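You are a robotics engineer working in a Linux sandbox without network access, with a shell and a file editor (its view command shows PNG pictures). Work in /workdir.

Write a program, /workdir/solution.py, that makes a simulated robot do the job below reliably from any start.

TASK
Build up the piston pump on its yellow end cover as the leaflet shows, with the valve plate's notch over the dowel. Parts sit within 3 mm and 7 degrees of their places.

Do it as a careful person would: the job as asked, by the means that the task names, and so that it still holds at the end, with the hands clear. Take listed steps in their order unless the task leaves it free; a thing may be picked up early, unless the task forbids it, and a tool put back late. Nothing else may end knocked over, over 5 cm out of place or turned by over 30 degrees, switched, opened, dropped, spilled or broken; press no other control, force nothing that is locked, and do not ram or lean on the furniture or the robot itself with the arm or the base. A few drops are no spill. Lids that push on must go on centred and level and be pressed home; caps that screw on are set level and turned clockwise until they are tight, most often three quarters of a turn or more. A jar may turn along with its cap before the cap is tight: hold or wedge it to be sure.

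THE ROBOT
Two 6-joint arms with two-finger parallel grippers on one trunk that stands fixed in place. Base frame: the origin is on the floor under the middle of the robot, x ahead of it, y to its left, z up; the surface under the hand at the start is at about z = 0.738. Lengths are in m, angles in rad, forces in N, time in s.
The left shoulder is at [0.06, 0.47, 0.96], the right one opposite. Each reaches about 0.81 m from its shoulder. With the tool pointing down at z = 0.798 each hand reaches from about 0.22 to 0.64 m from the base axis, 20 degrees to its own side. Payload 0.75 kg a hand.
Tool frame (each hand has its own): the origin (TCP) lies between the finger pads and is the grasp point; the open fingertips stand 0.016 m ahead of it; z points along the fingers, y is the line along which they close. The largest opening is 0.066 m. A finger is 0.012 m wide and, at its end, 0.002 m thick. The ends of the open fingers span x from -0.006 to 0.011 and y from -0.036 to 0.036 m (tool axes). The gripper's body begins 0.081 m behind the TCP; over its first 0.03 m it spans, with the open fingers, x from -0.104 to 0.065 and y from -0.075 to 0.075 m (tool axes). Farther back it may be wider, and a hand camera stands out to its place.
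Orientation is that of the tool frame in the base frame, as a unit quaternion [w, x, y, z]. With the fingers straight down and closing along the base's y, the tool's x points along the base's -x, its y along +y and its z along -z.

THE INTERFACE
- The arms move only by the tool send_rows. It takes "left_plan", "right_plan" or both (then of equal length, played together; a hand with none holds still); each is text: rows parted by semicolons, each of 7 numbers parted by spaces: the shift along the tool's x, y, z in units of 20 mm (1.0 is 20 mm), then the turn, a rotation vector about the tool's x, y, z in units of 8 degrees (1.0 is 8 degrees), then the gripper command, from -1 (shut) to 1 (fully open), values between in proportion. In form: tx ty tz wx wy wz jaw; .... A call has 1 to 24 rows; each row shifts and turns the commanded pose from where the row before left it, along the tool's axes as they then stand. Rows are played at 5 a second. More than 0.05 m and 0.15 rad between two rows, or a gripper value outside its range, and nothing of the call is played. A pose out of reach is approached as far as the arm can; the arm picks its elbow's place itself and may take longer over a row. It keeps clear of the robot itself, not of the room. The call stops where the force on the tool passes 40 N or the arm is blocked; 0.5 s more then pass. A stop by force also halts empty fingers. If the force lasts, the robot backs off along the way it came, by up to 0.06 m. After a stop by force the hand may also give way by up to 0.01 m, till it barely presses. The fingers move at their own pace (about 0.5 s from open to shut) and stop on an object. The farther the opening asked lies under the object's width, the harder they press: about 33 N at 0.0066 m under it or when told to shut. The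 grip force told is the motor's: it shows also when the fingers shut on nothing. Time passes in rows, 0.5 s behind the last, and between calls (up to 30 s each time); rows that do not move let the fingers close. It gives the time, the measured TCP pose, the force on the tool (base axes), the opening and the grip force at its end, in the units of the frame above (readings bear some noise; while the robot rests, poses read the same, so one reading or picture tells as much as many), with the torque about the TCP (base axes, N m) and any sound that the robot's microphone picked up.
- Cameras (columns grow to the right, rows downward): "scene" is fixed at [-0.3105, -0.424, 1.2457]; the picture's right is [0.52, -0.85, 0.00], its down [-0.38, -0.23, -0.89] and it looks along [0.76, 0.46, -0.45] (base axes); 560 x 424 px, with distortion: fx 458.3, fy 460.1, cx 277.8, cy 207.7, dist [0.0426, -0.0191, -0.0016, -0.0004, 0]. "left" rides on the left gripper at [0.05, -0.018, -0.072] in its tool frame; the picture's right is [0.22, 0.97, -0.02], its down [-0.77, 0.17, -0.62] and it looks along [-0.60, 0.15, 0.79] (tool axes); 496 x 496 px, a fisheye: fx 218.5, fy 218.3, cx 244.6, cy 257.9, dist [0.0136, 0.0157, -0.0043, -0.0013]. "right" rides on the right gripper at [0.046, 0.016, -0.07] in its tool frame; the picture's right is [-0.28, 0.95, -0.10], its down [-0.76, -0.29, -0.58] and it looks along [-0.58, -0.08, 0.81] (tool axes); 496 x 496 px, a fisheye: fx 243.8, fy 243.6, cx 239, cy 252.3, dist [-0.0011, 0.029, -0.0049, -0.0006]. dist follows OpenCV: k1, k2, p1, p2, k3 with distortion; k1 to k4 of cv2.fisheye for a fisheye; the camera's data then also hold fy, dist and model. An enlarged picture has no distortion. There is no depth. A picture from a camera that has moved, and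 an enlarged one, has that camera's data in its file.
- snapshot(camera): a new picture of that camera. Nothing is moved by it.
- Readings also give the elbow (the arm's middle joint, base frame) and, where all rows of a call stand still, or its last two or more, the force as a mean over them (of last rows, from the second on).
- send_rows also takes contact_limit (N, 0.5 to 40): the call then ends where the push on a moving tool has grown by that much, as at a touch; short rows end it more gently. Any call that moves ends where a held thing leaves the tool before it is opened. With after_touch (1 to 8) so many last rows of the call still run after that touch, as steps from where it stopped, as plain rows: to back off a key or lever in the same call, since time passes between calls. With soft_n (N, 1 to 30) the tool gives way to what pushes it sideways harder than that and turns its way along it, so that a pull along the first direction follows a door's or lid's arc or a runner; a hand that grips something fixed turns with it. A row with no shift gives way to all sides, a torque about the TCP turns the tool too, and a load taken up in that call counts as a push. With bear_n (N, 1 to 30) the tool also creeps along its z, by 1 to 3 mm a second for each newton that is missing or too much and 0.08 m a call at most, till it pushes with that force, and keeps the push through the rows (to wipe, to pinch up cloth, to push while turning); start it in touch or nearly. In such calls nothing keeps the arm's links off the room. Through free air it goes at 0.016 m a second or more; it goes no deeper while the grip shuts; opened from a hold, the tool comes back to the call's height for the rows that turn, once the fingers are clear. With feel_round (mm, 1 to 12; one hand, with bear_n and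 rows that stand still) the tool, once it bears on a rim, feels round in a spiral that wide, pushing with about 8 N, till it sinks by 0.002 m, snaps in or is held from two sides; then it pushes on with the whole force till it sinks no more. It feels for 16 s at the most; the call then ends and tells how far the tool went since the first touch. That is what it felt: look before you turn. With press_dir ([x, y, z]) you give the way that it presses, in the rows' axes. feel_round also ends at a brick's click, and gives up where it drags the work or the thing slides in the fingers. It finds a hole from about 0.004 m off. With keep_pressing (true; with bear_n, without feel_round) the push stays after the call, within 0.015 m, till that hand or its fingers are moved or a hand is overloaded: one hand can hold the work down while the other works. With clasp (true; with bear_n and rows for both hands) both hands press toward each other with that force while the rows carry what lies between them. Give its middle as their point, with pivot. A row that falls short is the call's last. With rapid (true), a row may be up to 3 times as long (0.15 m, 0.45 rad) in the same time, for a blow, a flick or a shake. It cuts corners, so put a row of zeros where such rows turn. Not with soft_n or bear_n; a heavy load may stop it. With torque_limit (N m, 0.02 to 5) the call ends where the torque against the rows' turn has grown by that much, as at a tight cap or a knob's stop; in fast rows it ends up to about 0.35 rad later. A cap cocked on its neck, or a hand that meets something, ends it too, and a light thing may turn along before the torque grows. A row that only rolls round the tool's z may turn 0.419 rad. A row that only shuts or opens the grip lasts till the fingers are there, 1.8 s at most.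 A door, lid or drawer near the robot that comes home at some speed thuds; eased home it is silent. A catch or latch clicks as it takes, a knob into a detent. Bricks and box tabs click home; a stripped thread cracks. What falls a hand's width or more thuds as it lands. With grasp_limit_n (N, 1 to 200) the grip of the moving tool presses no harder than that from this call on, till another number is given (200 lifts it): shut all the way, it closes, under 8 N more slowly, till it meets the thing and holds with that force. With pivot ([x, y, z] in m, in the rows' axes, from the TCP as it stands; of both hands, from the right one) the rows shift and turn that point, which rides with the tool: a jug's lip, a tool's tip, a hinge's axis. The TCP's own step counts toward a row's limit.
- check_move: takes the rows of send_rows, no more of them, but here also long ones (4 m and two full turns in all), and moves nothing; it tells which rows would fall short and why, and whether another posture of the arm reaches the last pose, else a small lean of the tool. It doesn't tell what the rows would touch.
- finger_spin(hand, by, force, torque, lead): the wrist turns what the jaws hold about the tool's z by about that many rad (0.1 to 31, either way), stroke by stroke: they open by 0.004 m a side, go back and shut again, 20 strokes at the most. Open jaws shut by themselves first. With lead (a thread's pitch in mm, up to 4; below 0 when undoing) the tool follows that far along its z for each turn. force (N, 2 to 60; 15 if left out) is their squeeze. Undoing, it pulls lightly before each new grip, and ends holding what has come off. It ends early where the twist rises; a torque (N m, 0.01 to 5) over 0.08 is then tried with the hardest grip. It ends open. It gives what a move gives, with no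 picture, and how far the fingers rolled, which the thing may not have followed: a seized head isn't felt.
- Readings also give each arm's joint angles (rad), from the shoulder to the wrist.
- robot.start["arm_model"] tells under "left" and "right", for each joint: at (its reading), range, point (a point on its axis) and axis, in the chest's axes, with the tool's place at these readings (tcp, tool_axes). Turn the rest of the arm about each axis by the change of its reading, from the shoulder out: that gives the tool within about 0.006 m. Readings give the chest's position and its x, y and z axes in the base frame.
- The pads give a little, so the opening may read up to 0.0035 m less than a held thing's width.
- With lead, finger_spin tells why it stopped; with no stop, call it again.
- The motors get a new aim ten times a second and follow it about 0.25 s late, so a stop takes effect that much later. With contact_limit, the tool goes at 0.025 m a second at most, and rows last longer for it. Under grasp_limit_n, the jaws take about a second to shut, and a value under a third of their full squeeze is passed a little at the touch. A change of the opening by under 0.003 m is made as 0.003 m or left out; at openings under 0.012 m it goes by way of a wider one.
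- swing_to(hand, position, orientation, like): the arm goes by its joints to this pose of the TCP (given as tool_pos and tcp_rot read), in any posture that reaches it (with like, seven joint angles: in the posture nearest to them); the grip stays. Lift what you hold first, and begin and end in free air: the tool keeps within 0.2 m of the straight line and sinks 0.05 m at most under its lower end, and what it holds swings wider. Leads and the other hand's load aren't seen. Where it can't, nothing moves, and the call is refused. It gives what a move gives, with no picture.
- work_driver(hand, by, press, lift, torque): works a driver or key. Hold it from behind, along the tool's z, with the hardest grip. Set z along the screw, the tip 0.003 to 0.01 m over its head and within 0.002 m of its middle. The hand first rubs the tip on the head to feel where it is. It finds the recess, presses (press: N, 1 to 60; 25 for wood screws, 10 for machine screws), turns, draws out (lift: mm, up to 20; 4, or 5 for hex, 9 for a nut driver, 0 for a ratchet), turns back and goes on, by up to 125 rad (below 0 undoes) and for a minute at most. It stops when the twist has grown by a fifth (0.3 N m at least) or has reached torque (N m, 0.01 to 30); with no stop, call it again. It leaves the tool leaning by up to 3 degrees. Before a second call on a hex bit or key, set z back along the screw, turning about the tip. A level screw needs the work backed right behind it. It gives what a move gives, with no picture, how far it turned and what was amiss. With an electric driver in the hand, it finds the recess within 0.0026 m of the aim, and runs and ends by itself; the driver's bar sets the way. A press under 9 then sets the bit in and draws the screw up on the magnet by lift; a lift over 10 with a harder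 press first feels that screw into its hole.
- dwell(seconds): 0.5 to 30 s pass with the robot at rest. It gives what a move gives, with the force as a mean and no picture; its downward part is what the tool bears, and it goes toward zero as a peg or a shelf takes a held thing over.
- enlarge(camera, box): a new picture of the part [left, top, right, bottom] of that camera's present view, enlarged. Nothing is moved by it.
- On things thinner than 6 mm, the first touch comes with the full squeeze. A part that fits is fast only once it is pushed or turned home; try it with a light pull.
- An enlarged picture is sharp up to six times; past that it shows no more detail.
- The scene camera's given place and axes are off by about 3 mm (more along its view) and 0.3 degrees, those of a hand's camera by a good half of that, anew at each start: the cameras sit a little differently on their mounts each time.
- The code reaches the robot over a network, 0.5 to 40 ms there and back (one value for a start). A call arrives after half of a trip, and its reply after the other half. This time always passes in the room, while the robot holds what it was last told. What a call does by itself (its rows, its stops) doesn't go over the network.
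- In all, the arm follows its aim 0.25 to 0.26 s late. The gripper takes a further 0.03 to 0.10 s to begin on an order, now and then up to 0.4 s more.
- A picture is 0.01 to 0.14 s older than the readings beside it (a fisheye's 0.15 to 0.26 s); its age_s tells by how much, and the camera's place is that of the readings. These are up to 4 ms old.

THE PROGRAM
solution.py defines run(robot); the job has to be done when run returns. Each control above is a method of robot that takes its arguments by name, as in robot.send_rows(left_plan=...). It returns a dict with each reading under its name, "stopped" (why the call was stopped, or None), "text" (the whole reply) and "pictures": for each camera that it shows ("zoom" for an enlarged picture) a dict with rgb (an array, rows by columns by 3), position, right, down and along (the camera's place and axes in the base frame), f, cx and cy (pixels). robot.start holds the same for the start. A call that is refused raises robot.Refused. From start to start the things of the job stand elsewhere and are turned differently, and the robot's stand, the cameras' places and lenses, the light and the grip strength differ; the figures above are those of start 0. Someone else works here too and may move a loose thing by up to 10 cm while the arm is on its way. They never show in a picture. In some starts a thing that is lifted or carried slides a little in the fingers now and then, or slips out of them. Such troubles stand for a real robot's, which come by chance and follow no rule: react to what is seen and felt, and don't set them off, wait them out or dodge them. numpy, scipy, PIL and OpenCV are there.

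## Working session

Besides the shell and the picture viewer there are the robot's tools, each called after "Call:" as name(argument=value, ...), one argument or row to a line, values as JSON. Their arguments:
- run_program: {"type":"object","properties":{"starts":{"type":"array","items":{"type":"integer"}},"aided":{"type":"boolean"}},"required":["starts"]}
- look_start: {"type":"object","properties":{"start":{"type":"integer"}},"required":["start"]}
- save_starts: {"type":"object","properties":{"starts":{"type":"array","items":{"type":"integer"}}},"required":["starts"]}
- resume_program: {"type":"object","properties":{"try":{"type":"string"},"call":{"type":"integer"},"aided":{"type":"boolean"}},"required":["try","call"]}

Start 0 reads:
time: 0.0
left_tool_pos: [0.3569, 0.2183, 1.0366]
left_tcp_rot: [-0.009, 0.001, 1.0, 0.008]
left_ft_force: [0.8, 0.0, -0.3]
left_ft_torque: [-0.02, -0.02, 0.0]
left_width: 0.0661
left_grip_force: 0.0
left_joint angles: [0.703, 0.117, 0.0, 1.503, 0.0, 1.546, 0.702]
left_elbow: [0.1319, 0.4089, 1.2511]
right_tool_pos: [0.3357, -0.1056, 1.0454]
right_tcp_rot: [-0.008, -0.003, 1.0, -0.009]
right_ft_force: [0.5, 0.0, 0.8]
right_ft_torque: [-0.03, 0.01, -0.01]
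right_width: 0.0661
right_grip_force: 0.0
right_joint angles: [0.923, 0.367, 0.0, 1.117, 0.002, 1.682, 0.916]
right_elbow: [0.1579, -0.34, 1.2188]
chest position: [-0.0002, 0.0, 0.9598]
chest axes: [[1.0, 0.0, 0.0], [0.0, 1.0, 0.0], [0.0, 0.0, 1.0]]
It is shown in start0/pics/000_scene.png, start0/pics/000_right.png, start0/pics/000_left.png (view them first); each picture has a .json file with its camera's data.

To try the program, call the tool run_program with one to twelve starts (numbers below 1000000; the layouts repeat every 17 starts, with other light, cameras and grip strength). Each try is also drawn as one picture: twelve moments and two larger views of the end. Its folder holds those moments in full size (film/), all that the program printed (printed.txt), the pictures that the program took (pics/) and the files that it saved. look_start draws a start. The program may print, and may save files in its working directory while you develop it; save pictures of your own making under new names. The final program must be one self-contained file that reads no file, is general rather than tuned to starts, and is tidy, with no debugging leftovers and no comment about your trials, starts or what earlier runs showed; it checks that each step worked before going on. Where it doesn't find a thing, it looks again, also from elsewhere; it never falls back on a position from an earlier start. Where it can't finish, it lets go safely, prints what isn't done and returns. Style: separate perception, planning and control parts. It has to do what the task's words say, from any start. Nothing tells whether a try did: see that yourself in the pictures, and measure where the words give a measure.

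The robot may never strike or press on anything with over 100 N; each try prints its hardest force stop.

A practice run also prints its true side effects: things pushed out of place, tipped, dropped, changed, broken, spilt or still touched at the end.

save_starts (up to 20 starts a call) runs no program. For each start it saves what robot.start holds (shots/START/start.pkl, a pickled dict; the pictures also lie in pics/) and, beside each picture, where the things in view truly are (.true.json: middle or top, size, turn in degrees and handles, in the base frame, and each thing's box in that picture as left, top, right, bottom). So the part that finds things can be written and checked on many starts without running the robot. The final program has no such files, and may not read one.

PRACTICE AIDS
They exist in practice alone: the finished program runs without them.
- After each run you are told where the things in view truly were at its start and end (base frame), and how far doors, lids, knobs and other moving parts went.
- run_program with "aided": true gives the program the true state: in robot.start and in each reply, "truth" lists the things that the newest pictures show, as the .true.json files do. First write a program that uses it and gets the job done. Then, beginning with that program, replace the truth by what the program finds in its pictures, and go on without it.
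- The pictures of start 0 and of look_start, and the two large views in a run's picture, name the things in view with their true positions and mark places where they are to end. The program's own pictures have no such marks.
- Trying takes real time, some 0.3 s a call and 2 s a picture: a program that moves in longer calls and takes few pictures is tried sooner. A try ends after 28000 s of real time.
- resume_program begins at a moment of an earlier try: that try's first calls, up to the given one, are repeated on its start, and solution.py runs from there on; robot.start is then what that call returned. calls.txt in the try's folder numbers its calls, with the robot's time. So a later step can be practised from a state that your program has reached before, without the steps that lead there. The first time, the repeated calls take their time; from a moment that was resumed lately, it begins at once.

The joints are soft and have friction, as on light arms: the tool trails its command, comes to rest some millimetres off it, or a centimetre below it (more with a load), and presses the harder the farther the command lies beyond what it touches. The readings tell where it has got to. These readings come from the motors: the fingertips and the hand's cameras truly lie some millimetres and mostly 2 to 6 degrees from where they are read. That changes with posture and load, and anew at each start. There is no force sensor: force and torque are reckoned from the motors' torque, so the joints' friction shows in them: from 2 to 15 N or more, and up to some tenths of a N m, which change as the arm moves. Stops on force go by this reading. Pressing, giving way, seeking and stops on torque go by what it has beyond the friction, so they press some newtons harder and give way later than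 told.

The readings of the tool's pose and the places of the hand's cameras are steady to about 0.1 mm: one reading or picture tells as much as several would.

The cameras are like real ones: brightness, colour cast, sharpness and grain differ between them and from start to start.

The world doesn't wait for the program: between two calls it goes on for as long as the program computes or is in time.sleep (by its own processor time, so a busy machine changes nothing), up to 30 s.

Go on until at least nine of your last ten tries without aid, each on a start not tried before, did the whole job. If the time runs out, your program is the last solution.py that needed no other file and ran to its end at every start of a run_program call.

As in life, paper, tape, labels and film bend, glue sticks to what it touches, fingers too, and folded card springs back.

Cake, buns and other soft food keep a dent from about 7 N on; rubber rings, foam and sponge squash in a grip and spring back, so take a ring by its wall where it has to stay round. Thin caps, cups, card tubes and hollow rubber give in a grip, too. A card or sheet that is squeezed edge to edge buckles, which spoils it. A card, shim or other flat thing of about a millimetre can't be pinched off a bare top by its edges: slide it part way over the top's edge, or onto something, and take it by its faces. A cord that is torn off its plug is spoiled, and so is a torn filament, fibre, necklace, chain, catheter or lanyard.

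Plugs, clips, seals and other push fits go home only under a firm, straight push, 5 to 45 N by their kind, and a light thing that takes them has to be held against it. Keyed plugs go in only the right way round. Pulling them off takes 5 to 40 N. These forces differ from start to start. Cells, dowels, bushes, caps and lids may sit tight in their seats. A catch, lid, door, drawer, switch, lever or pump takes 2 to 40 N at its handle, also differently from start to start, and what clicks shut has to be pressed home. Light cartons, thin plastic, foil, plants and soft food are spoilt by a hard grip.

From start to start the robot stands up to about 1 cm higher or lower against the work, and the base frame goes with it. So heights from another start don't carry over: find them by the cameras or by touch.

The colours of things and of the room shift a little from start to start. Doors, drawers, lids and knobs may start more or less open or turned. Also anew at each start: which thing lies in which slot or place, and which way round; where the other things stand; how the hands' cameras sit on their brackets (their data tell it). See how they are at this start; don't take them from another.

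```bash
cd /workdir; ls -laR . | head -50; nproc; free -g; python3 -V; python3 -c "import cv2, scipy, numpy; print(cv2.__version__, scipy.__version__, numpy.__version__)"; cat start0/pics/*.json
```

```text
.:
total 16
drwxr-xr-x  4 agent agent 4096 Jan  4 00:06 .
drwxr-xr-x 22 root  root  4096 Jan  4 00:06 ..
drwxr-xr-x  2 agent agent 4096 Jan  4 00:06 pics
drwxr-xr-x  3 agent agent 4096 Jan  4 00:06 start0

./pics:
total 8
drwxr-xr-x 2 agent agent 4096 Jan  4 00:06 .
drwxr-xr-x 4 agent agent 4096 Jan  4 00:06 ..

./start0:
total 12
drwxr-xr-x 3 agent agent 4096 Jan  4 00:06 .
drwxr-xr-x 4 agent agent 4096 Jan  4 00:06 ..
drwxr-xr-x 2 agent agent 4096 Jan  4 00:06 pics

./start0/pics:
total 1020
drwxr-xr-x 2 agent agent   4096 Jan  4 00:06 .
drwxr-xr-x 3 agent agent   4096 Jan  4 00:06 ..
-rw-r--r-- 1 agent agent    275 Jan  1  1970 000_left.json
-rw-r--r-- 1 agent agent 323423 Jan  1  1970 000_left.png
-rw-r--r-- 1 agent agent    276 Jan  1  1970 000_right.json
-rw-r--r-- 1 agent agent 317039 Jan  1  1970 000_right.png
-rw-r--r-- 1 agent agent    278 Jan  1  1970 000_scene.json
-rw-r--r-- 1 agent agent 379970 Jan  1  1970 000_scene.png
2
               total        used        free      shared  buff/cache   available
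Mem:               3           0           3           0           0           3
Swap:              0           0           0
Python 3.13.15
4.12.0 1.16.1 2.3.5
{"position": [0.3069, 0.1991, 1.1096], "right": [-0.2221, 0.9744, 0.0357], "down": [0.7806, 0.1557, 0.6052], "along": [0.5842, 0.1623, -0.7952], "f": 218.5, "cx": 244.6, "cy": 257.9, "fy": 218.3, "dist": [0.0136, 0.0157, -0.0043, -0.0013], "model": "fisheye", "age_s": 0.206}{"position": [0.2902, -0.0884, 1.1159], "right": [0.2788, 0.9566, 0.0842], "down": [0.7751, -0.276, 0.5683], "along": [0.5669, -0.0932, -0.8186], "f": 243.8, "cx": 239.0, "cy": 252.3, "fy": 243.6, "dist": [-0.0011, 0.029, -0.0049, -0.0006], "model": "fisheye", "age_s": 0.234}{"position": [-0.3105, -0.424, 1.2457], "right": [0.5196, -0.8544, 0.0], "down": [-0.3831, -0.233, -0.8938], "along": [0.7637, 0.4644, -0.4484], "f": 458.3, "cx": 277.8, "cy": 207.7, "fy": 460.1, "dist": [0.0426, -0.0191, -0.0016, -0.0004, 0], "model": "radial", "age_s": 0.029}
```

View /workdir/start0/pics/000_scene.png

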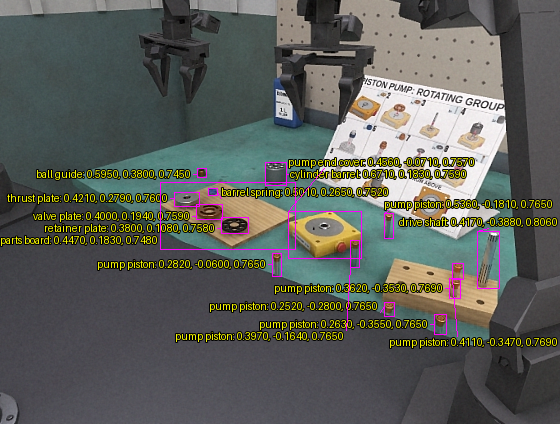

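View /workdir/start0/pics/000_right.png

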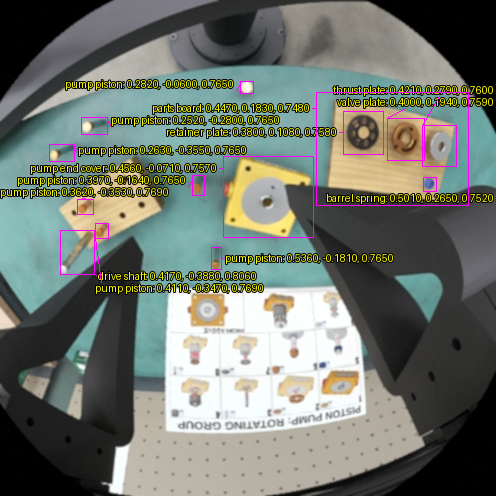

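View /workdir/start0/pics/000_left.png

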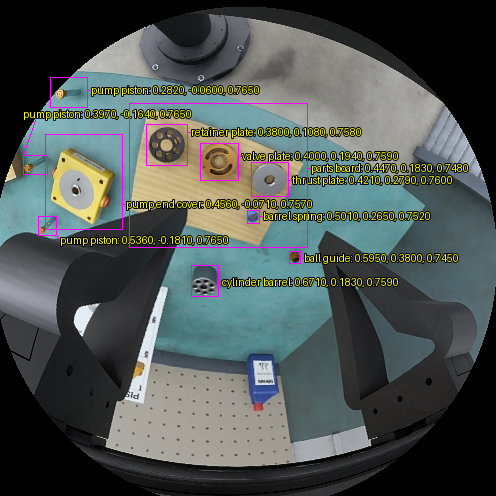

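Call:
save_starts(
  starts=[0,1,2,3,4,5,6,7,8,9,10,11,12,13,14,15,16,17,18,19],
)

```text
shots/0: start.pkl, pics/000_scene.true.json, pics/000_right.true.json, pics/000_left.true.json
shots/1: start.pkl, pics/000_scene.true.json, pics/000_right.true.json, pics/000_left.true.json
shots/2: start.pkl, pics/000_scene.true.json, pics/000_right.true.json, pics/000_left.true.json
shots/3: start.pkl, pics/000_scene.true.json, pics/000_right.true.json, pics/000_left.true.json
shots/4: start.pkl, pics/000_scene.true.json, pics/000_right.true.json, pics/000_left.true.json
shots/5: start.pkl, pics/000_scene.true.json, pics/000_right.true.json, pics/000_left.true.json
shots/6: start.pkl, pics/000_scene.true.json, pics/000_right.true.json, pics/000_left.true.json
shots/7: start.pkl, pics/000_scene.true.json, pics/000_right.true.json, pics/000_left.true.json
shots/8: start.pkl, pics/000_scene.true.json, pics/000_right.true.json, pics/000_left.true.json
shots/9: start.pkl, pics/000_scene.true.json, pics/000_right.true.json, pics/000_left.true.json
shots/10: start.pkl, pics/000_scene.true.json, pics/000_right.true.json, pics/000_left.true.json
shots/11: start.pkl, pics/000_scene.true.json, pics/000_right.true.json, pics/000_left.true.json
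shots/12: start.pkl, pics/000_scene.true.json, pics/000_right.true.json, pics/000_left.true.json
shots/13: start.pkl, pics/000_scene.true.json, pics/000_right.true.json, pics/000_left.true.json
shots/14: start.pkl, pics/000_scene.true.json, pics/000_right.true.json, pics/000_left.true.json
shots/15: start.pkl, pics/000_scene.true.json, pics/000_right.true.json, pics/000_left.true.json
shots/16: start.pkl, pics/000_scene.true.json, pics/000_right.true.json, pics/000_left.true.json
shots/17: start.pkl, pics/000_scene.true.json, pics/000_right.true.json, pics/000_left.true.json
shots/18: start.pkl, pics/000_scene.true.json, pics/000_right.true.json, pics/000_left.true.json
shots/19: start.pkl, pics/000_scene.true.json, pics/000_right.true.json, pics/000_left.true.json
```

```bash
cd /workdir; cat > solution.py <<'E'
def run(robot):
    print(robot.start.keys())
    print(robot.start["text"])
    print([a for a in dir(robot)])
    for box in ([325,65,515,245],[345,85,430,150],[420,95,510,160],[330,120,420,185],[410,135,500,200],[320,160,410,225],[390,175,480,245],[280,200,370,265],[160,160,290,250],[380,220,510,340]):
        r=robot.enlarge(camera="scene",box=box)
        print(r["text"], {k:v for k,v in r["pictures"]["zoom"].items() if k!="rgb"}, r["pictures"]["zoom"]["rgb"].shape)
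E
```

```text
(no output)
```

Call:
run_program(
  starts=[0],
  aided=true,
)

```text
start 0: the program ran to its end; ended at 0 s after 10 calls; force stops 0; side effects: none; picture: runs/002_start0/film.png
truly, at the start (base frame, m): valve plate middle [0.4, 0.194, 0.759], turned 22.0 degrees; cylinder barrel middle [0.671, 0.183, 0.759], turned -27.0 degrees; barrel spring middle [0.501, 0.265, 0.752], turned 157.0 degrees; ball guide middle [0.595, 0.38, 0.745], turned 25.0 degrees; retainer plate middle [0.38, 0.108, 0.758], turned 76.0 degrees; drive shaft middle [0.417, -0.388, 0.806], turned -79.0 degrees; thrust plate middle [0.421, 0.279, 0.76], turned -1.0 degrees; pump piston middle [0.282, -0.06, 0.765], turned -112.0 degrees; pump piston middle [0.252, -0.28, 0.765], turned -88.0 degrees; pump piston middle [0.362, -0.353, 0.769], turned -48.0 degrees; pump piston middle [0.263, -0.355, 0.765], turned -37.0 degrees; pump piston middle [0.536, -0.181, 0.765], turned -76.0 degrees; pump piston middle [0.397, -0.164, 0.765], turned -95.0 degrees; pump piston middle [0.411, -0.347, 0.769], turned 35.0 degrees; parts board middle [0.447, 0.183, 0.748], turned -104.0 degrees; pump end cover middle [0.456, -0.071, 0.757], turned -120.0 degrees
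truly, at the end (base frame, m): valve plate middle [0.4, 0.194, 0.759], turned 22.0 degrees; cylinder barrel middle [0.671, 0.183, 0.759], turned -27.0 degrees; barrel spring middle [0.501, 0.265, 0.752], turned 157.0 degrees; ball guide middle [0.595, 0.38, 0.745], turned 25.0 degrees; retainer plate middle [0.38, 0.108, 0.758], turned 76.0 degrees; drive shaft middle [0.417, -0.388, 0.806], turned -79.0 degrees; thrust plate middle [0.421, 0.279, 0.76], turned -1.0 degrees; pump piston middle [0.282, -0.06, 0.765], turned -112.0 degrees; pump piston middle [0.252, -0.28, 0.765], turned -88.0 degrees; pump piston middle [0.362, -0.353, 0.769], turned -48.0 degrees; pump piston middle [0.263, -0.355, 0.765], turned -37.0 degrees; pump piston middle [0.536, -0.181, 0.765], turned -76.0 degrees; pump piston middle [0.397, -0.164, 0.765], turned -95.0 degrees; pump piston middle [0.411, -0.347, 0.769], turned 35.0 degrees; parts board middle [0.447, 0.183, 0.748], turned -104.0 degrees; pump end cover middle [0.456, -0.071, 0.757], turned -120.0 degrees
ng': array([ 0.7637,  0.4644, -0.4484]), 'f': 2982.6, 'cx': -430.5, 'cy': 791.2, 'age_s': 0.036} (420, 560, 3)
6.31 times; it has an f, cx and cy of its own {'position': array([-0.3105, -0.424 ,  1.2457]), 'right': array([ 0.5196, -0.8544,  0.    ]), 'down': array([-0.3831, -0.233 , -0.8938]), 'along': array([ 0.7637,  0.4644, -0.4484]), 'f': 2891.6, 'cx': -891.4, 'cy': 709.4, 'age_s': 0.036} (420, 560, 3)
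6.25 times; it has an f, cx and cy of its own {'position': array([-0.3105, -0.424 ,  1.2457]), 'right': array([ 0.5196, -0.8544,  0.    ]), 'down': array([-0.3831, -0.233 , -0.8938]), 'along': array([ 0.7637,  0.4644, -0.4484]), 'f': 2865.4, 'cx': -325.8, 'cy': 552.4, 'age_s': 0.023} (420, 560, 3)
6.31 times; it has an f, cx and cy of its own {'position': array([-0.3105, -0.424 ,  1.2457]), 'right': array([ 0.5196, -0.8544,  0.    ]), 'down': array([-0.3831, -0.233 , -0.8938]), 'along': array([ 0.7637,  0.4644, -0.4484]), 'f': 2891.6, 'cx': -830.4, 'cy': 460.7, 'age_s': 0.033} (420, 560, 3)
6.25 times; it has an f, cx and cy of its own {'position': array([-0.3105, -0.424 ,  1.2457]), 'right': array([ 0.5196, -0.8544,  0.    ]), 'down': array([-0.3831, -0.233 , -0.8938]), 'along': array([ 0.7637,  0.4644, -0.4484]), 'f': 2862.8, 'cx': -263.6, 'cy': 304.3, 'age_s': 0.053} (420, 560, 3)
6.04 times; it has an f, cx and cy of its own {'position': array([-0.3105, -0.424 ,  1.2457]), 'right': array([ 0.5196, -0.8544,  0.    ]), 'down': array([-0.3831, -0.233 , -0.8938]), 'along': array([ 0.7637,  0.4644, -0.4484]), 'f': 2766.6, 'cx': -664.1, 'cy': 195.7, 'age_s': 0.029} (420, 560, 3)
6.23 times; it has an f, cx and cy of its own {'position': array([-0.3105, -0.424 ,  1.2457]), 'right': array([ 0.5196, -0.8544,  0.    ]), 'down': array([-0.3831, -0.233 , -0.8938]), 'along': array([ 0.7637,  0.4644, -0.4484]), 'f': 2855.0, 'cx': -13.8, 'cy': 56.0, 'age_s': 0.029} (420, 560, 3)
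4.32 times; it has an f, cx and cy of its own {'position': array([-0.3105, -0.424 ,  1.2457]), 'right': array([ 0.5196, -0.8544,  0.    ]), 'down': array([-0.3831, -0.233 , -0.8938]), 'along': array([ 0.7637,  0.4644, -0.4484]), 'f': 1979.7, 'cx': 507.2, 'cy': 221.5, 'age_s': 0.049} (420, 560, 3)
3.53 times; it has an f, cx and cy of its own {'position': array([-0.3105, -0.424 ,  1.2457]), 'right': array([ 0.5196, -0.8544,  0.    ]), 'down': array([-0.3831, -0.233 , -0.8938]), 'along': array([ 0.7637,  0.4644, -0.4484]), 'f': 1616.5, 'cx': -305.6, 'cy': -43.4, 'age_s': 0.036} (420, 560, 3)
```

```bash
cd /workdir; ls -R runs | head -60; head -c 5000 runs/002_start0/printed.txt; cat runs/002_start0/calls.txt; cat shots/0/pics/000_scene.true.json; python3 -c "
import pickle
d=pickle.load(open('shots/0/start.pkl','rb'))
for k,v in d.items():
    if k!='pictures': print(k,repr(v))
"
```

```text
runs:
002_start0

runs/002_start0:
calls.txt
film
film.png
pics
printed.txt
solution.py

runs/002_start0/film:
00_0s.png
01_0s.png
02_0s.png
03_0s.png
04_0s.png
05_0s.png
06_0s.png
07_0s.png
08_0s.png
09_0s.png
10_0s.png
11_0s.png

runs/002_start0/pics:
000_left.json
000_left.png
000_right.json
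000_right.png
000_scene.json
000_scene.png
001_zoom.json
001_zoom.png
002_zoom.json
002_zoom.png
003_zoom.json
003_zoom.png
004_zoom.json
004_zoom.png
005_zoom.json
005_zoom.png
006_zoom.json
006_zoom.png
007_zoom.json
007_zoom.png
008_zoom.json
008_zoom.png
009_zoom.json
009_zoom.png
010_zoom.json
010_zoom.png
dict_keys(['stopped', 'text', 'time', 'left_tool_pos', 'left_tcp_rot', 'left_ft_force', 'left_ft_torque', 'left_width', 'left_grip_force', 'left_joint angles', 'left_elbow', 'right_tool_pos', 'right_tcp_rot', 'right_ft_force', 'right_ft_torque', 'right_width', 'right_grip_force', 'right_joint angles', 'right_elbow', 'chest position', 'chest axes', 'truth', 'pictures', 'arm_model'])
time: 0.0
left_tool_pos: [0.3569, 0.2183, 1.0366]
left_tcp_rot: [-0.009, 0.001, 1.0, 0.008]
left_ft_force: [0.8, 0.0, -0.3]
left_ft_torque: [-0.02, -0.02, 0.0]
left_width: 0.0661
left_grip_force: 0.0
left_joint angles: [0.703, 0.117, 0.0, 1.503, 0.0, 1.546, 0.702]
left_elbow: [0.1319, 0.4089, 1.2511]
right_tool_pos: [0.3357, -0.1056, 1.0454]
right_tcp_rot: [-0.008, -0.003, 1.0, -0.009]
right_ft_force: [0.5, 0.0, 0.8]
right_ft_torque: [-0.03, 0.01, -0.01]
right_width: 0.0661
right_grip_force: 0.0
right_joint angles: [0.923, 0.367, 0.0, 1.117, 0.002, 1.682, 0.916]
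right_elbow: [0.1579, -0.34, 1.2188]
chest position: [-0.0002, 0.0, 0.9598]
chest axes: [[1.0, 0.0, 0.0], [0.0, 1.0, 0.0], [0.0, 0.0, 1.0]]
['Refused', '__class__', '__copy__', '__deepcopy__', '__delattr__', '__dict__', '__dir__', '__doc__', '__eq__', '__firstlineno__', '__format__', '__ge__', '__getattr__', '__getattribute__', '__getstate__', '__gt__', '__hash__', '__init__', '__init_subclass__', '__le__', '__lt__', '__module__', '__ne__', '__new__', '__reduce__', '__reduce_ex__', '__repr__', '__setattr__', '__sizeof__', '__static_attributes__', '__str__', '__subclasshook__', '__weakref__', '_answer', '_n', 'start']
2.35 times; it has an f, cx and cy of its own {'position': array([-0.3105, -0.424 ,  1.2457]), 'right': array([ 0.5196, -0.8544,  0.    ]), 'down': array([-0.3831, -0.233 , -0.8938]), 'along': array([ 0.7637,  0.4644, -0.4484]), 'f': 1078.4, 'cx': -52.0, 'cy': 332.5, 'age_s': 0.026} (420, 560, 3)
6.51 times; it has an f, cx and cy of its own {'position': array([-0.3105, -0.424 ,  1.2457]), 'right': array([ 0.5196, -0.8544,  0.    ]), 'down': array([-0.3831, -0.233 , -0.8938]), 'along': array([ 0.7637,  0.4644, -0.4484]), 'f': 2982.6, 'cx': -430.5, 'cy': 791.2, 'age_s': 0.036} (420, 560, 3)
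6.31 times; it has an f, cx and cy of its own {'position': array([-0.3105, -0.424 ,  1.2457]), 'right': array([ 0.5196, -0.8544,  0.    ]), 'down': array([-0.3831, -0.233 , -0.8938]), 'along': array([ 0.7637,  0.4644, -0.4484]), 'f': 2891.6, 'cx': -891.4, 'cy': 709.4, 'age_s': 0.036} (420, 560, 3)
6.25 times; it has an f, cx and cy of its own {'position': array([-0.3105, -0.424 ,  1.2457]), 'right': array([ 0.5196, -0.8544,  0.    ]), 'down': array([-0.3831, -0.233 , -0.8938]), 'along': array([ 0.7637,  0.4644, -0.4484]), 'f': 2865.4, 'cx': -325.8, 'cy': 552.4, 'age_s': 0.023} (420, 560, 3)
6.31 times; it has an f, cx and cy of its own {'position': array([-0.3105, -0.424 ,  1.2457]), 'right': array([ 0.5196, -0.8544,  0.    ]), 'down': array([-0.3831, -0.233 , -0.8938]), 'along': array([ 0.7637,  0.4644, -0.4484]), 'f': 2891.6, 'cx': -830.4, 'cy': 460.7, 'age_s': 0.033} (420, 560, 3)
6.25 times; it has an f, cx and cy of its own {'position': array([-0.3105, -0.424 ,  1.2457]), 'right': array([ 0.5196, -0.8544,  0.    ]), 'down': array([-0.3831, -0.233 , -0.8938]), 'along': array([ 0.7637,  0.4644, -0.4484]), 'f': 2862.8, 'cx': -263.6, 'cy': 304.3, 'age_s': 0.053} (420, 560, 3)
6.04 times; it has an f, cx and cy of its own {'position': array([-0.3105, -0.424 ,  1.2457]), 'right': array([ 0.5196, -0.8544,  0.    ]), 'down': array([-0.3831, -0.233 , -0.8938]), 'along': array([ 0.7637,  0.4644, -0.4484]), 'f': 2766.6, 'cx': -664.1, 'cy': 195.7, 'age_s': 0.029} (420, 560, 3)
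6.23 times; it has an f, cx and cy of its own {'position': array([-0.3105, -0.424 ,  1.2457]), 'right': array([ 0.5196, -0.8544,  0.    ]), 'down': array([-0.3831, -0.233 , -0.8938]), 'along': array([ 0.7637,  0.4644, -0.4484]), 'f': 2855.0, 'cx': -13.8, 'cy': 56.0, 'age_s': 0.029} (420, 560, 3)
4.32 times; it has an f, cx and cy of its own {'position': array([-0.3105, -0.424 ,  1.2457]), 'right': array([ 0.5196, -0.8544,  0.    ]), 'down': array([-0.3831, -0.233 , -0.8938]), 'along': array([ 0.7637,  0.4644, -0.4484]), 'f': 1979.7, 'cx': 507.2, 'cy': 221.5, 'age_s': 0.049} (420, 560, 3)
3.53 times; it has an f, cx and cy of its own {'position': array([-0.3105, -0.424 ,  1.2457]), 'right': array([ 0.5196, -0.8544,  0.    ]), 'down': array([-0.3831, -0.233 , -0.8938]), 'along': array([ 0.7637,  0.4644, -0.4484]), 'f': 1616.5, 'cx': -305.6, 'cy': -43.4, 'age_s': 0.036} (420, 560, 3)
1 0.0 s enlarge
2 0.0 s enlarge
3 0.0 s enlarge
4 0.1 s enlarge
5 0.1 s enlarge
6 0.1 s enlarge
7 0.1 s enlarge
8 0.1 s enlarge
9 0.1 s enlarge
10 0.1 s enlarge
{"time_s": 0.0, "things": [{"name": "valve plate", "centre": [0.4, 0.194, 0.759], "size": [0.058, 0.058, 0.008], "yaw": 22.0, "tilt": 0, "foot_top_z": [0.755, 0.763], "box": [196, 204, 222, 219]}, {"name": "cylinder barrel", "centre": [0.671, 0.183, 0.759], "size": [0.058, 0.058, 0.044], "yaw": -27.0, "tilt": 0, "foot_top_z": [0.737, 0.781], "box": [265, 162, 286, 185]}, {"name": "barrel spring", "centre": [0.501, 0.265, 0.752], "size": [0.022, 0.022, 0.012], "yaw": 157.0, "tilt": 0, "foot_top_z": [0.746, 0.758], "box": [208, 188, 217, 195]}, {"name": "ball guide", "centre": [0.595, 0.38, 0.745], "size": [0.024, 0.024, 0.016], "yaw": 25.0, "tilt": 0, "foot_top_z": [0.737, 0.753], "box": [197, 168, 206, 177]}, {"name": "retainer plate",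 "centre": [0.38, 0.108, 0.758], "size": [0.058, 0.058, 0.005], "yaw": 76.0, "tilt": 0, "foot_top_z": [0.755, 0.76], "box": [221, 217, 248, 233]}, {"name": "drive shaft", "centre": [0.417, -0.388, 0.806], "size": [0.015, 0.015, 0.13], "yaw": -79.0, "tilt": 0, "foot_top_z": [0.741, 0.871], "box": [477, 231, 499, 288]}, {"name": "thrust plate", "centre": [0.421, 0.279, 0.76], "size": [0.058, 0.058, 0.01], "yaw": -1.0, "tilt": 0, "foot_top_z": [0.755, 0.765], "box": [174, 192, 199, 206]}, {"name": "pump piston", "centre": [0.282, -0.06, 0.765], "size": [0.015, 0.015, 0.055], "yaw": -112.0, "tilt": 0, "foot_top_z": [0.737, 0.792], "box": [272, 253, 281, 276]}, {"name": "pump piston", "centre": [0.252, -0.28, 0.765], "size": [0.015, 0.015, 0.055], "yaw": -88.0, "tilt": 0, "foot_top_z": [0.737, 0.792], "box": [384, 302, 394, 316]}, {"name": "pump piston", "centre": [0.362, -0.353, 0.769], "size": [0.015, 0.015, 0.055], "yaw": -48.0, "tilt": 0, "foot_top_z": [0.741, 0.796], "box": [449, 278, 460, 298]}, {"name": "pump piston", "centre": [0.263, -0.355, 0.765], "size": [0.015, 0.015, 0.055], "yaw": -37.0, "tilt": 0, "foot_top_z": [0.737, 0.792], "box": [434, 314, 446, 334]}, {"name": "pump piston", "centre": [0.536, -0.181, 0.765], "size": [0.015, 0.015, 0.055], "yaw": -76.0, "tilt": 0, "foot_top_z": [0.737, 0.792], "box": [384, 213, 393, 238]}, {"name": "pump piston", "centre": [0.397, -0.164, 0.765], "size": [0.015, 0.015, 0.055], "yaw": -95.0, "tilt": 0, "foot_top_z": [0.737, 0.792], "box": [350, 240, 359, 267]}, {"name": "pump piston", "centre": [0.411, -0.347, 0.769], "size": [0.015, 0.015, 0.055], "yaw": 35.0, "tilt": 0, "foot_top_z": [0.741, 0.796], "box": [452, 263, 463, 279]}, {"name": "parts board", "centre": [0.447, 0.183, 0.748], "size": [0.27, 0.19, 0.021], "yaw": -104.0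, "tilt": 0, "foot_top_z": [0.737, 0.758], "box": [160, 182, 295, 249]}, {"name": "pump end cover", "centre": [0.456, -0.071, 0.757], "size": [0.136, 0.112, 0.038], "yaw": -120.0, "tilt": 0, "foot_top_z": [0.737, 0.776], "box": [288, 211, 361, 258]}]}stopped None
text 'time: 0.0\nleft_tool_pos: [0.3569, 0.2183, 1.0366]\nleft_tcp_rot: [-0.009, 0.001, 1.0, 0.008]\nleft_ft_force: [0.8, 0.0, -0.3]\nleft_ft_torque: [-0.02, -0.02, 0.0]\nleft_width: 0.0661\nleft_grip_force: 0.0\nleft_joint angles: [0.703, 0.117, 0.0, 1.503, 0.0, 1.546, 0.702]\nleft_elbow: [0.1319, 0.4089, 1.2511]\nright_tool_pos: [0.3357, -0.1056, 1.0454]\nright_tcp_rot: [-0.008, -0.003, 1.0, -0.009]\nright_ft_force: [0.5, 0.0, 0.8]\nright_ft_torque: [-0.03, 0.01, -0.01]\nright_width: 0.0661\nright_grip_force: 0.0\nright_joint angles: [0.923, 0.367, 0.0, 1.117, 0.002, 1.682, 0.916]\nright_elbow: [0.1579, -0.34, 1.2188]\nchest position: [-0.0002, 0.0, 0.9598]\nchest axes: [[1.0, 0.0, 0.0], [0.0, 1.0, 0.0], [0.0, 0.0, 1.0]]'
time 0.0
left_tool_pos [0.3569, 0.2183, 1.0366]
left_tcp_rot [-0.009, 0.001, 1.0, 0.008]
left_ft_force [0.8, 0.0, -0.3]
left_ft_torque [-0.02, -0.02, 0.0]
left_width 0.0661
left_grip_force 0.0
left_joint angles [0.703, 0.117, 0.0, 1.503, 0.0, 1.546, 0.702]
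left_elbow [0.1319, 0.4089, 1.2511]
right_tool_pos [0.3357, -0.1056, 1.0454]
right_tcp_rot [-0.008, -0.003, 1.0, -0.009]
right_ft_force [0.5, 0.0, 0.8]
right_ft_torque [-0.03, 0.01, -0.01]
right_width 0.0661
right_grip_force 0.0
right_joint angles [0.923, 0.367, 0.0, 1.117, 0.002, 1.682, 0.916]
right_elbow [0.1579, -0.34, 1.2188]
chest position [-0.0002, 0.0, 0.9598]
chest axes [[1.0, 0.0, 0.0], [0.0, 1.0, 0.0], [0.0, 0.0, 1.0]]
arm_model {'left': {'at': [0.70337, 0.11764, 0.0, 1.5022, 0.00017, 1.54584, 0.7011], 'range': [[-3.05433, 3.05433], [-1.81514, 1.22173], [0.0, 0.0], [0.03491, 3.10669], [-3.05433, 3.05433], [-1.8326, 2.19911], [-3.05433, 3.05433]], 'point': [[0.06, 0.47, -0.0481], [0.06, 0.47, 0.0], [0.06, 0.47, 0.0], [0.1319, 0.409, 0.2909], [0.2843, 0.2798, 0.2812], [0.3605, 0.2152, 0.2763], [0.3586, 0.2168, 0.1716]], 'axis': [[0.0, 0.0, -1.0], [0.6467, 0.7627, 0.0], [0.0, 0.0, 0.0], [0.6467, 0.7627, 0.0], [-0.7618, 0.646, 0.0489], [0.6467, 0.7627, -0.0002], [0.0184, -0.0154, 0.9997]], 'slides': [False, False, False, False, False, False, False], 'tcp': [0.3569, 0.2183, 0.0766], 'tool_axes': [[-0.9998, 0.0013, 0.0176], [0.0015, 0.9999, 0.0153], [-0.0176, 0.0154, -0.9997]]}, 'right': {'at': [0.92258, 0.366, 0.0, 1.11666, 0.0014, 1.68285, 0.917], 'range': [[-3.05433, 3.05433], [-1.81514, 1.22173], [0.0, 0.0], [0.03491, 3.10669], [-3.05433, 3.05433], [-1.8326, 2.19911], [-3.05433, 3.05433]], 'point': [[0.06, -0.47, -0.048], [0.06, -0.47, 0.0], [0.06, -0.47, 0.0], [0.1584, -0.3401, 0.2588], [0.2787, -0.1813, 0.2764], [0.3388, -0.1019, 0.2852], [0.3372, -0.1038, 0.1805]], 'axis': [[0.0, 0.0, 1.0], [-0.7972, 0.6038, 0.0], [0.0, 0.0, 0.0], [-0.7972, 0.6038, 0.0], [0.6014, 0.7941, 0.0881], [-0.7973, 0.6036, 0.0015], [-0.0156, -0.0182, -0.9997]], 'slides': [False, False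, False, False, False, False, False], 'tcp': [0.3358, -0.1055, 0.0856], 'tool_axes': [[-0.9999, -0.0049, 0.0149], [-0.0051, 0.9998, -0.0181], [-0.0148, -0.0182, -0.9997]]}}
```

View /workdir/runs/002_start0/film.png

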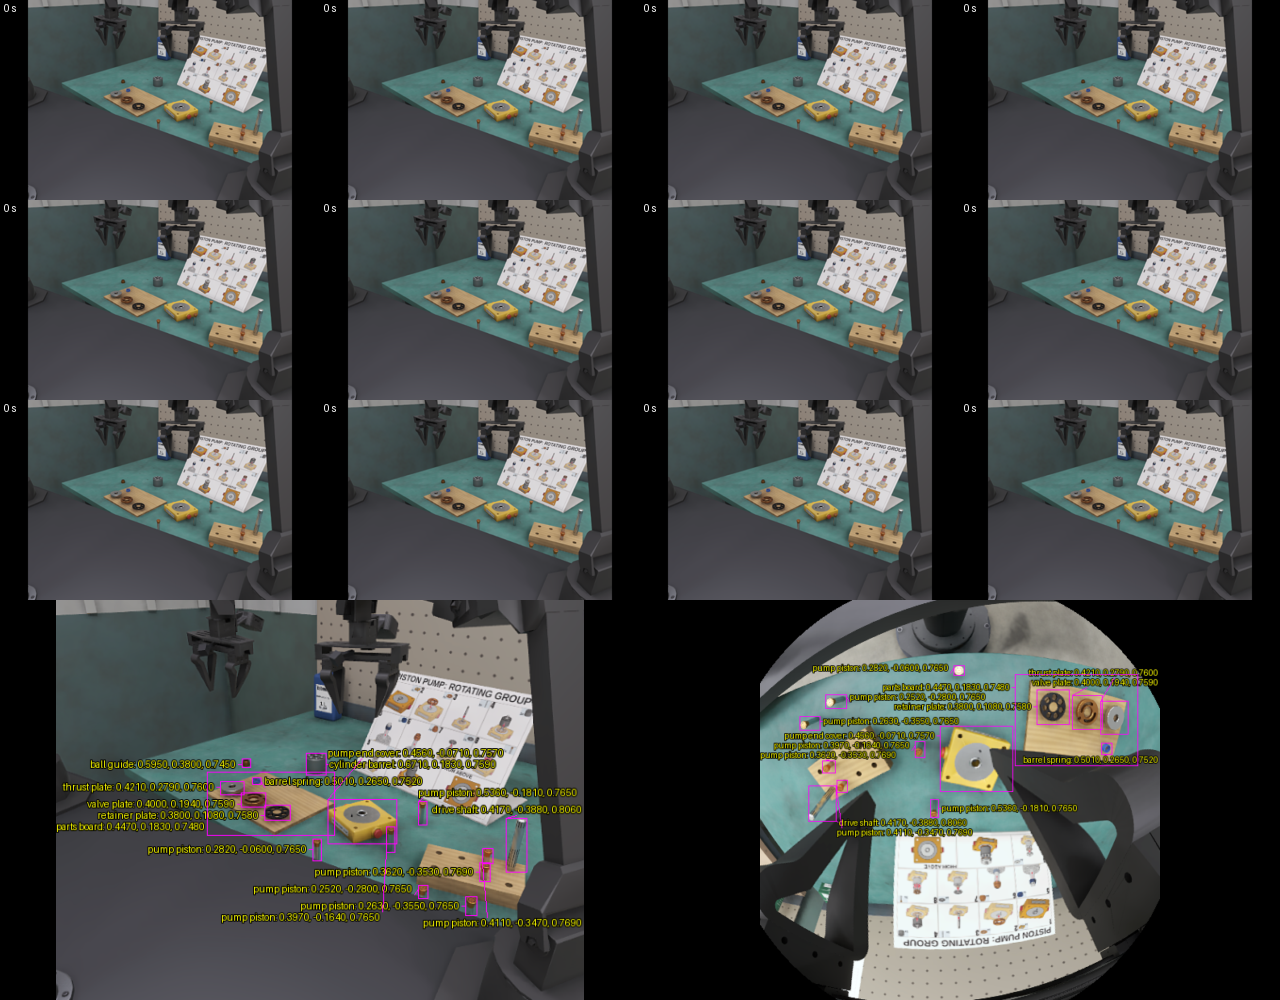

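```bash
cd /workdir; mkdir -p tools v; cat > tools/mont.py <<'E'
import sys
from PIL import Image, ImageDraw
def mont(files,out,cols=3,w=None,label=True):
    ims=[Image.open(f).convert('RGB') if isinstance(f,str) else Image.fromarray(f) for f in files]
    if w: ims=[i.resize((w,int(i.height*w/i.width)),Image.LANCZOS) for i in ims]
    W=max(i.width for i in ims);H=max(i.height for i in ims)
    rows=(len(ims)+cols-1)//cols
    m=Image.new('RGB',(W*min(cols,len(ims)),H*rows))
    for k,i in enumerate(ims):
        m.paste(i,((k%cols)*W,(k//cols)*H))
        if label and isinstance(files[k],str):
            ImageDraw.Draw(m).text(((k%cols)*W+3,(k//cols)*H+3),files[k][-34:],fill=(255,255,0))
    m.save(out)
if __name__=='__main__':
    mont(sys.argv[4:],sys.argv[1],int(sys.argv[2]),int(sys.argv[3]) or None)
E
python3 tools/mont.py v/a.png 3 0 runs/002_start0/pics/00[2-7]_zoom.png; python3 tools/mont.py v/b.png 2 800 runs/002_start0/pics/001_zoom.png runs/002_start0/pics/00[89]_zoom.png runs/002_start0/pics/010_zoom.png
```

```text
(no output)
```

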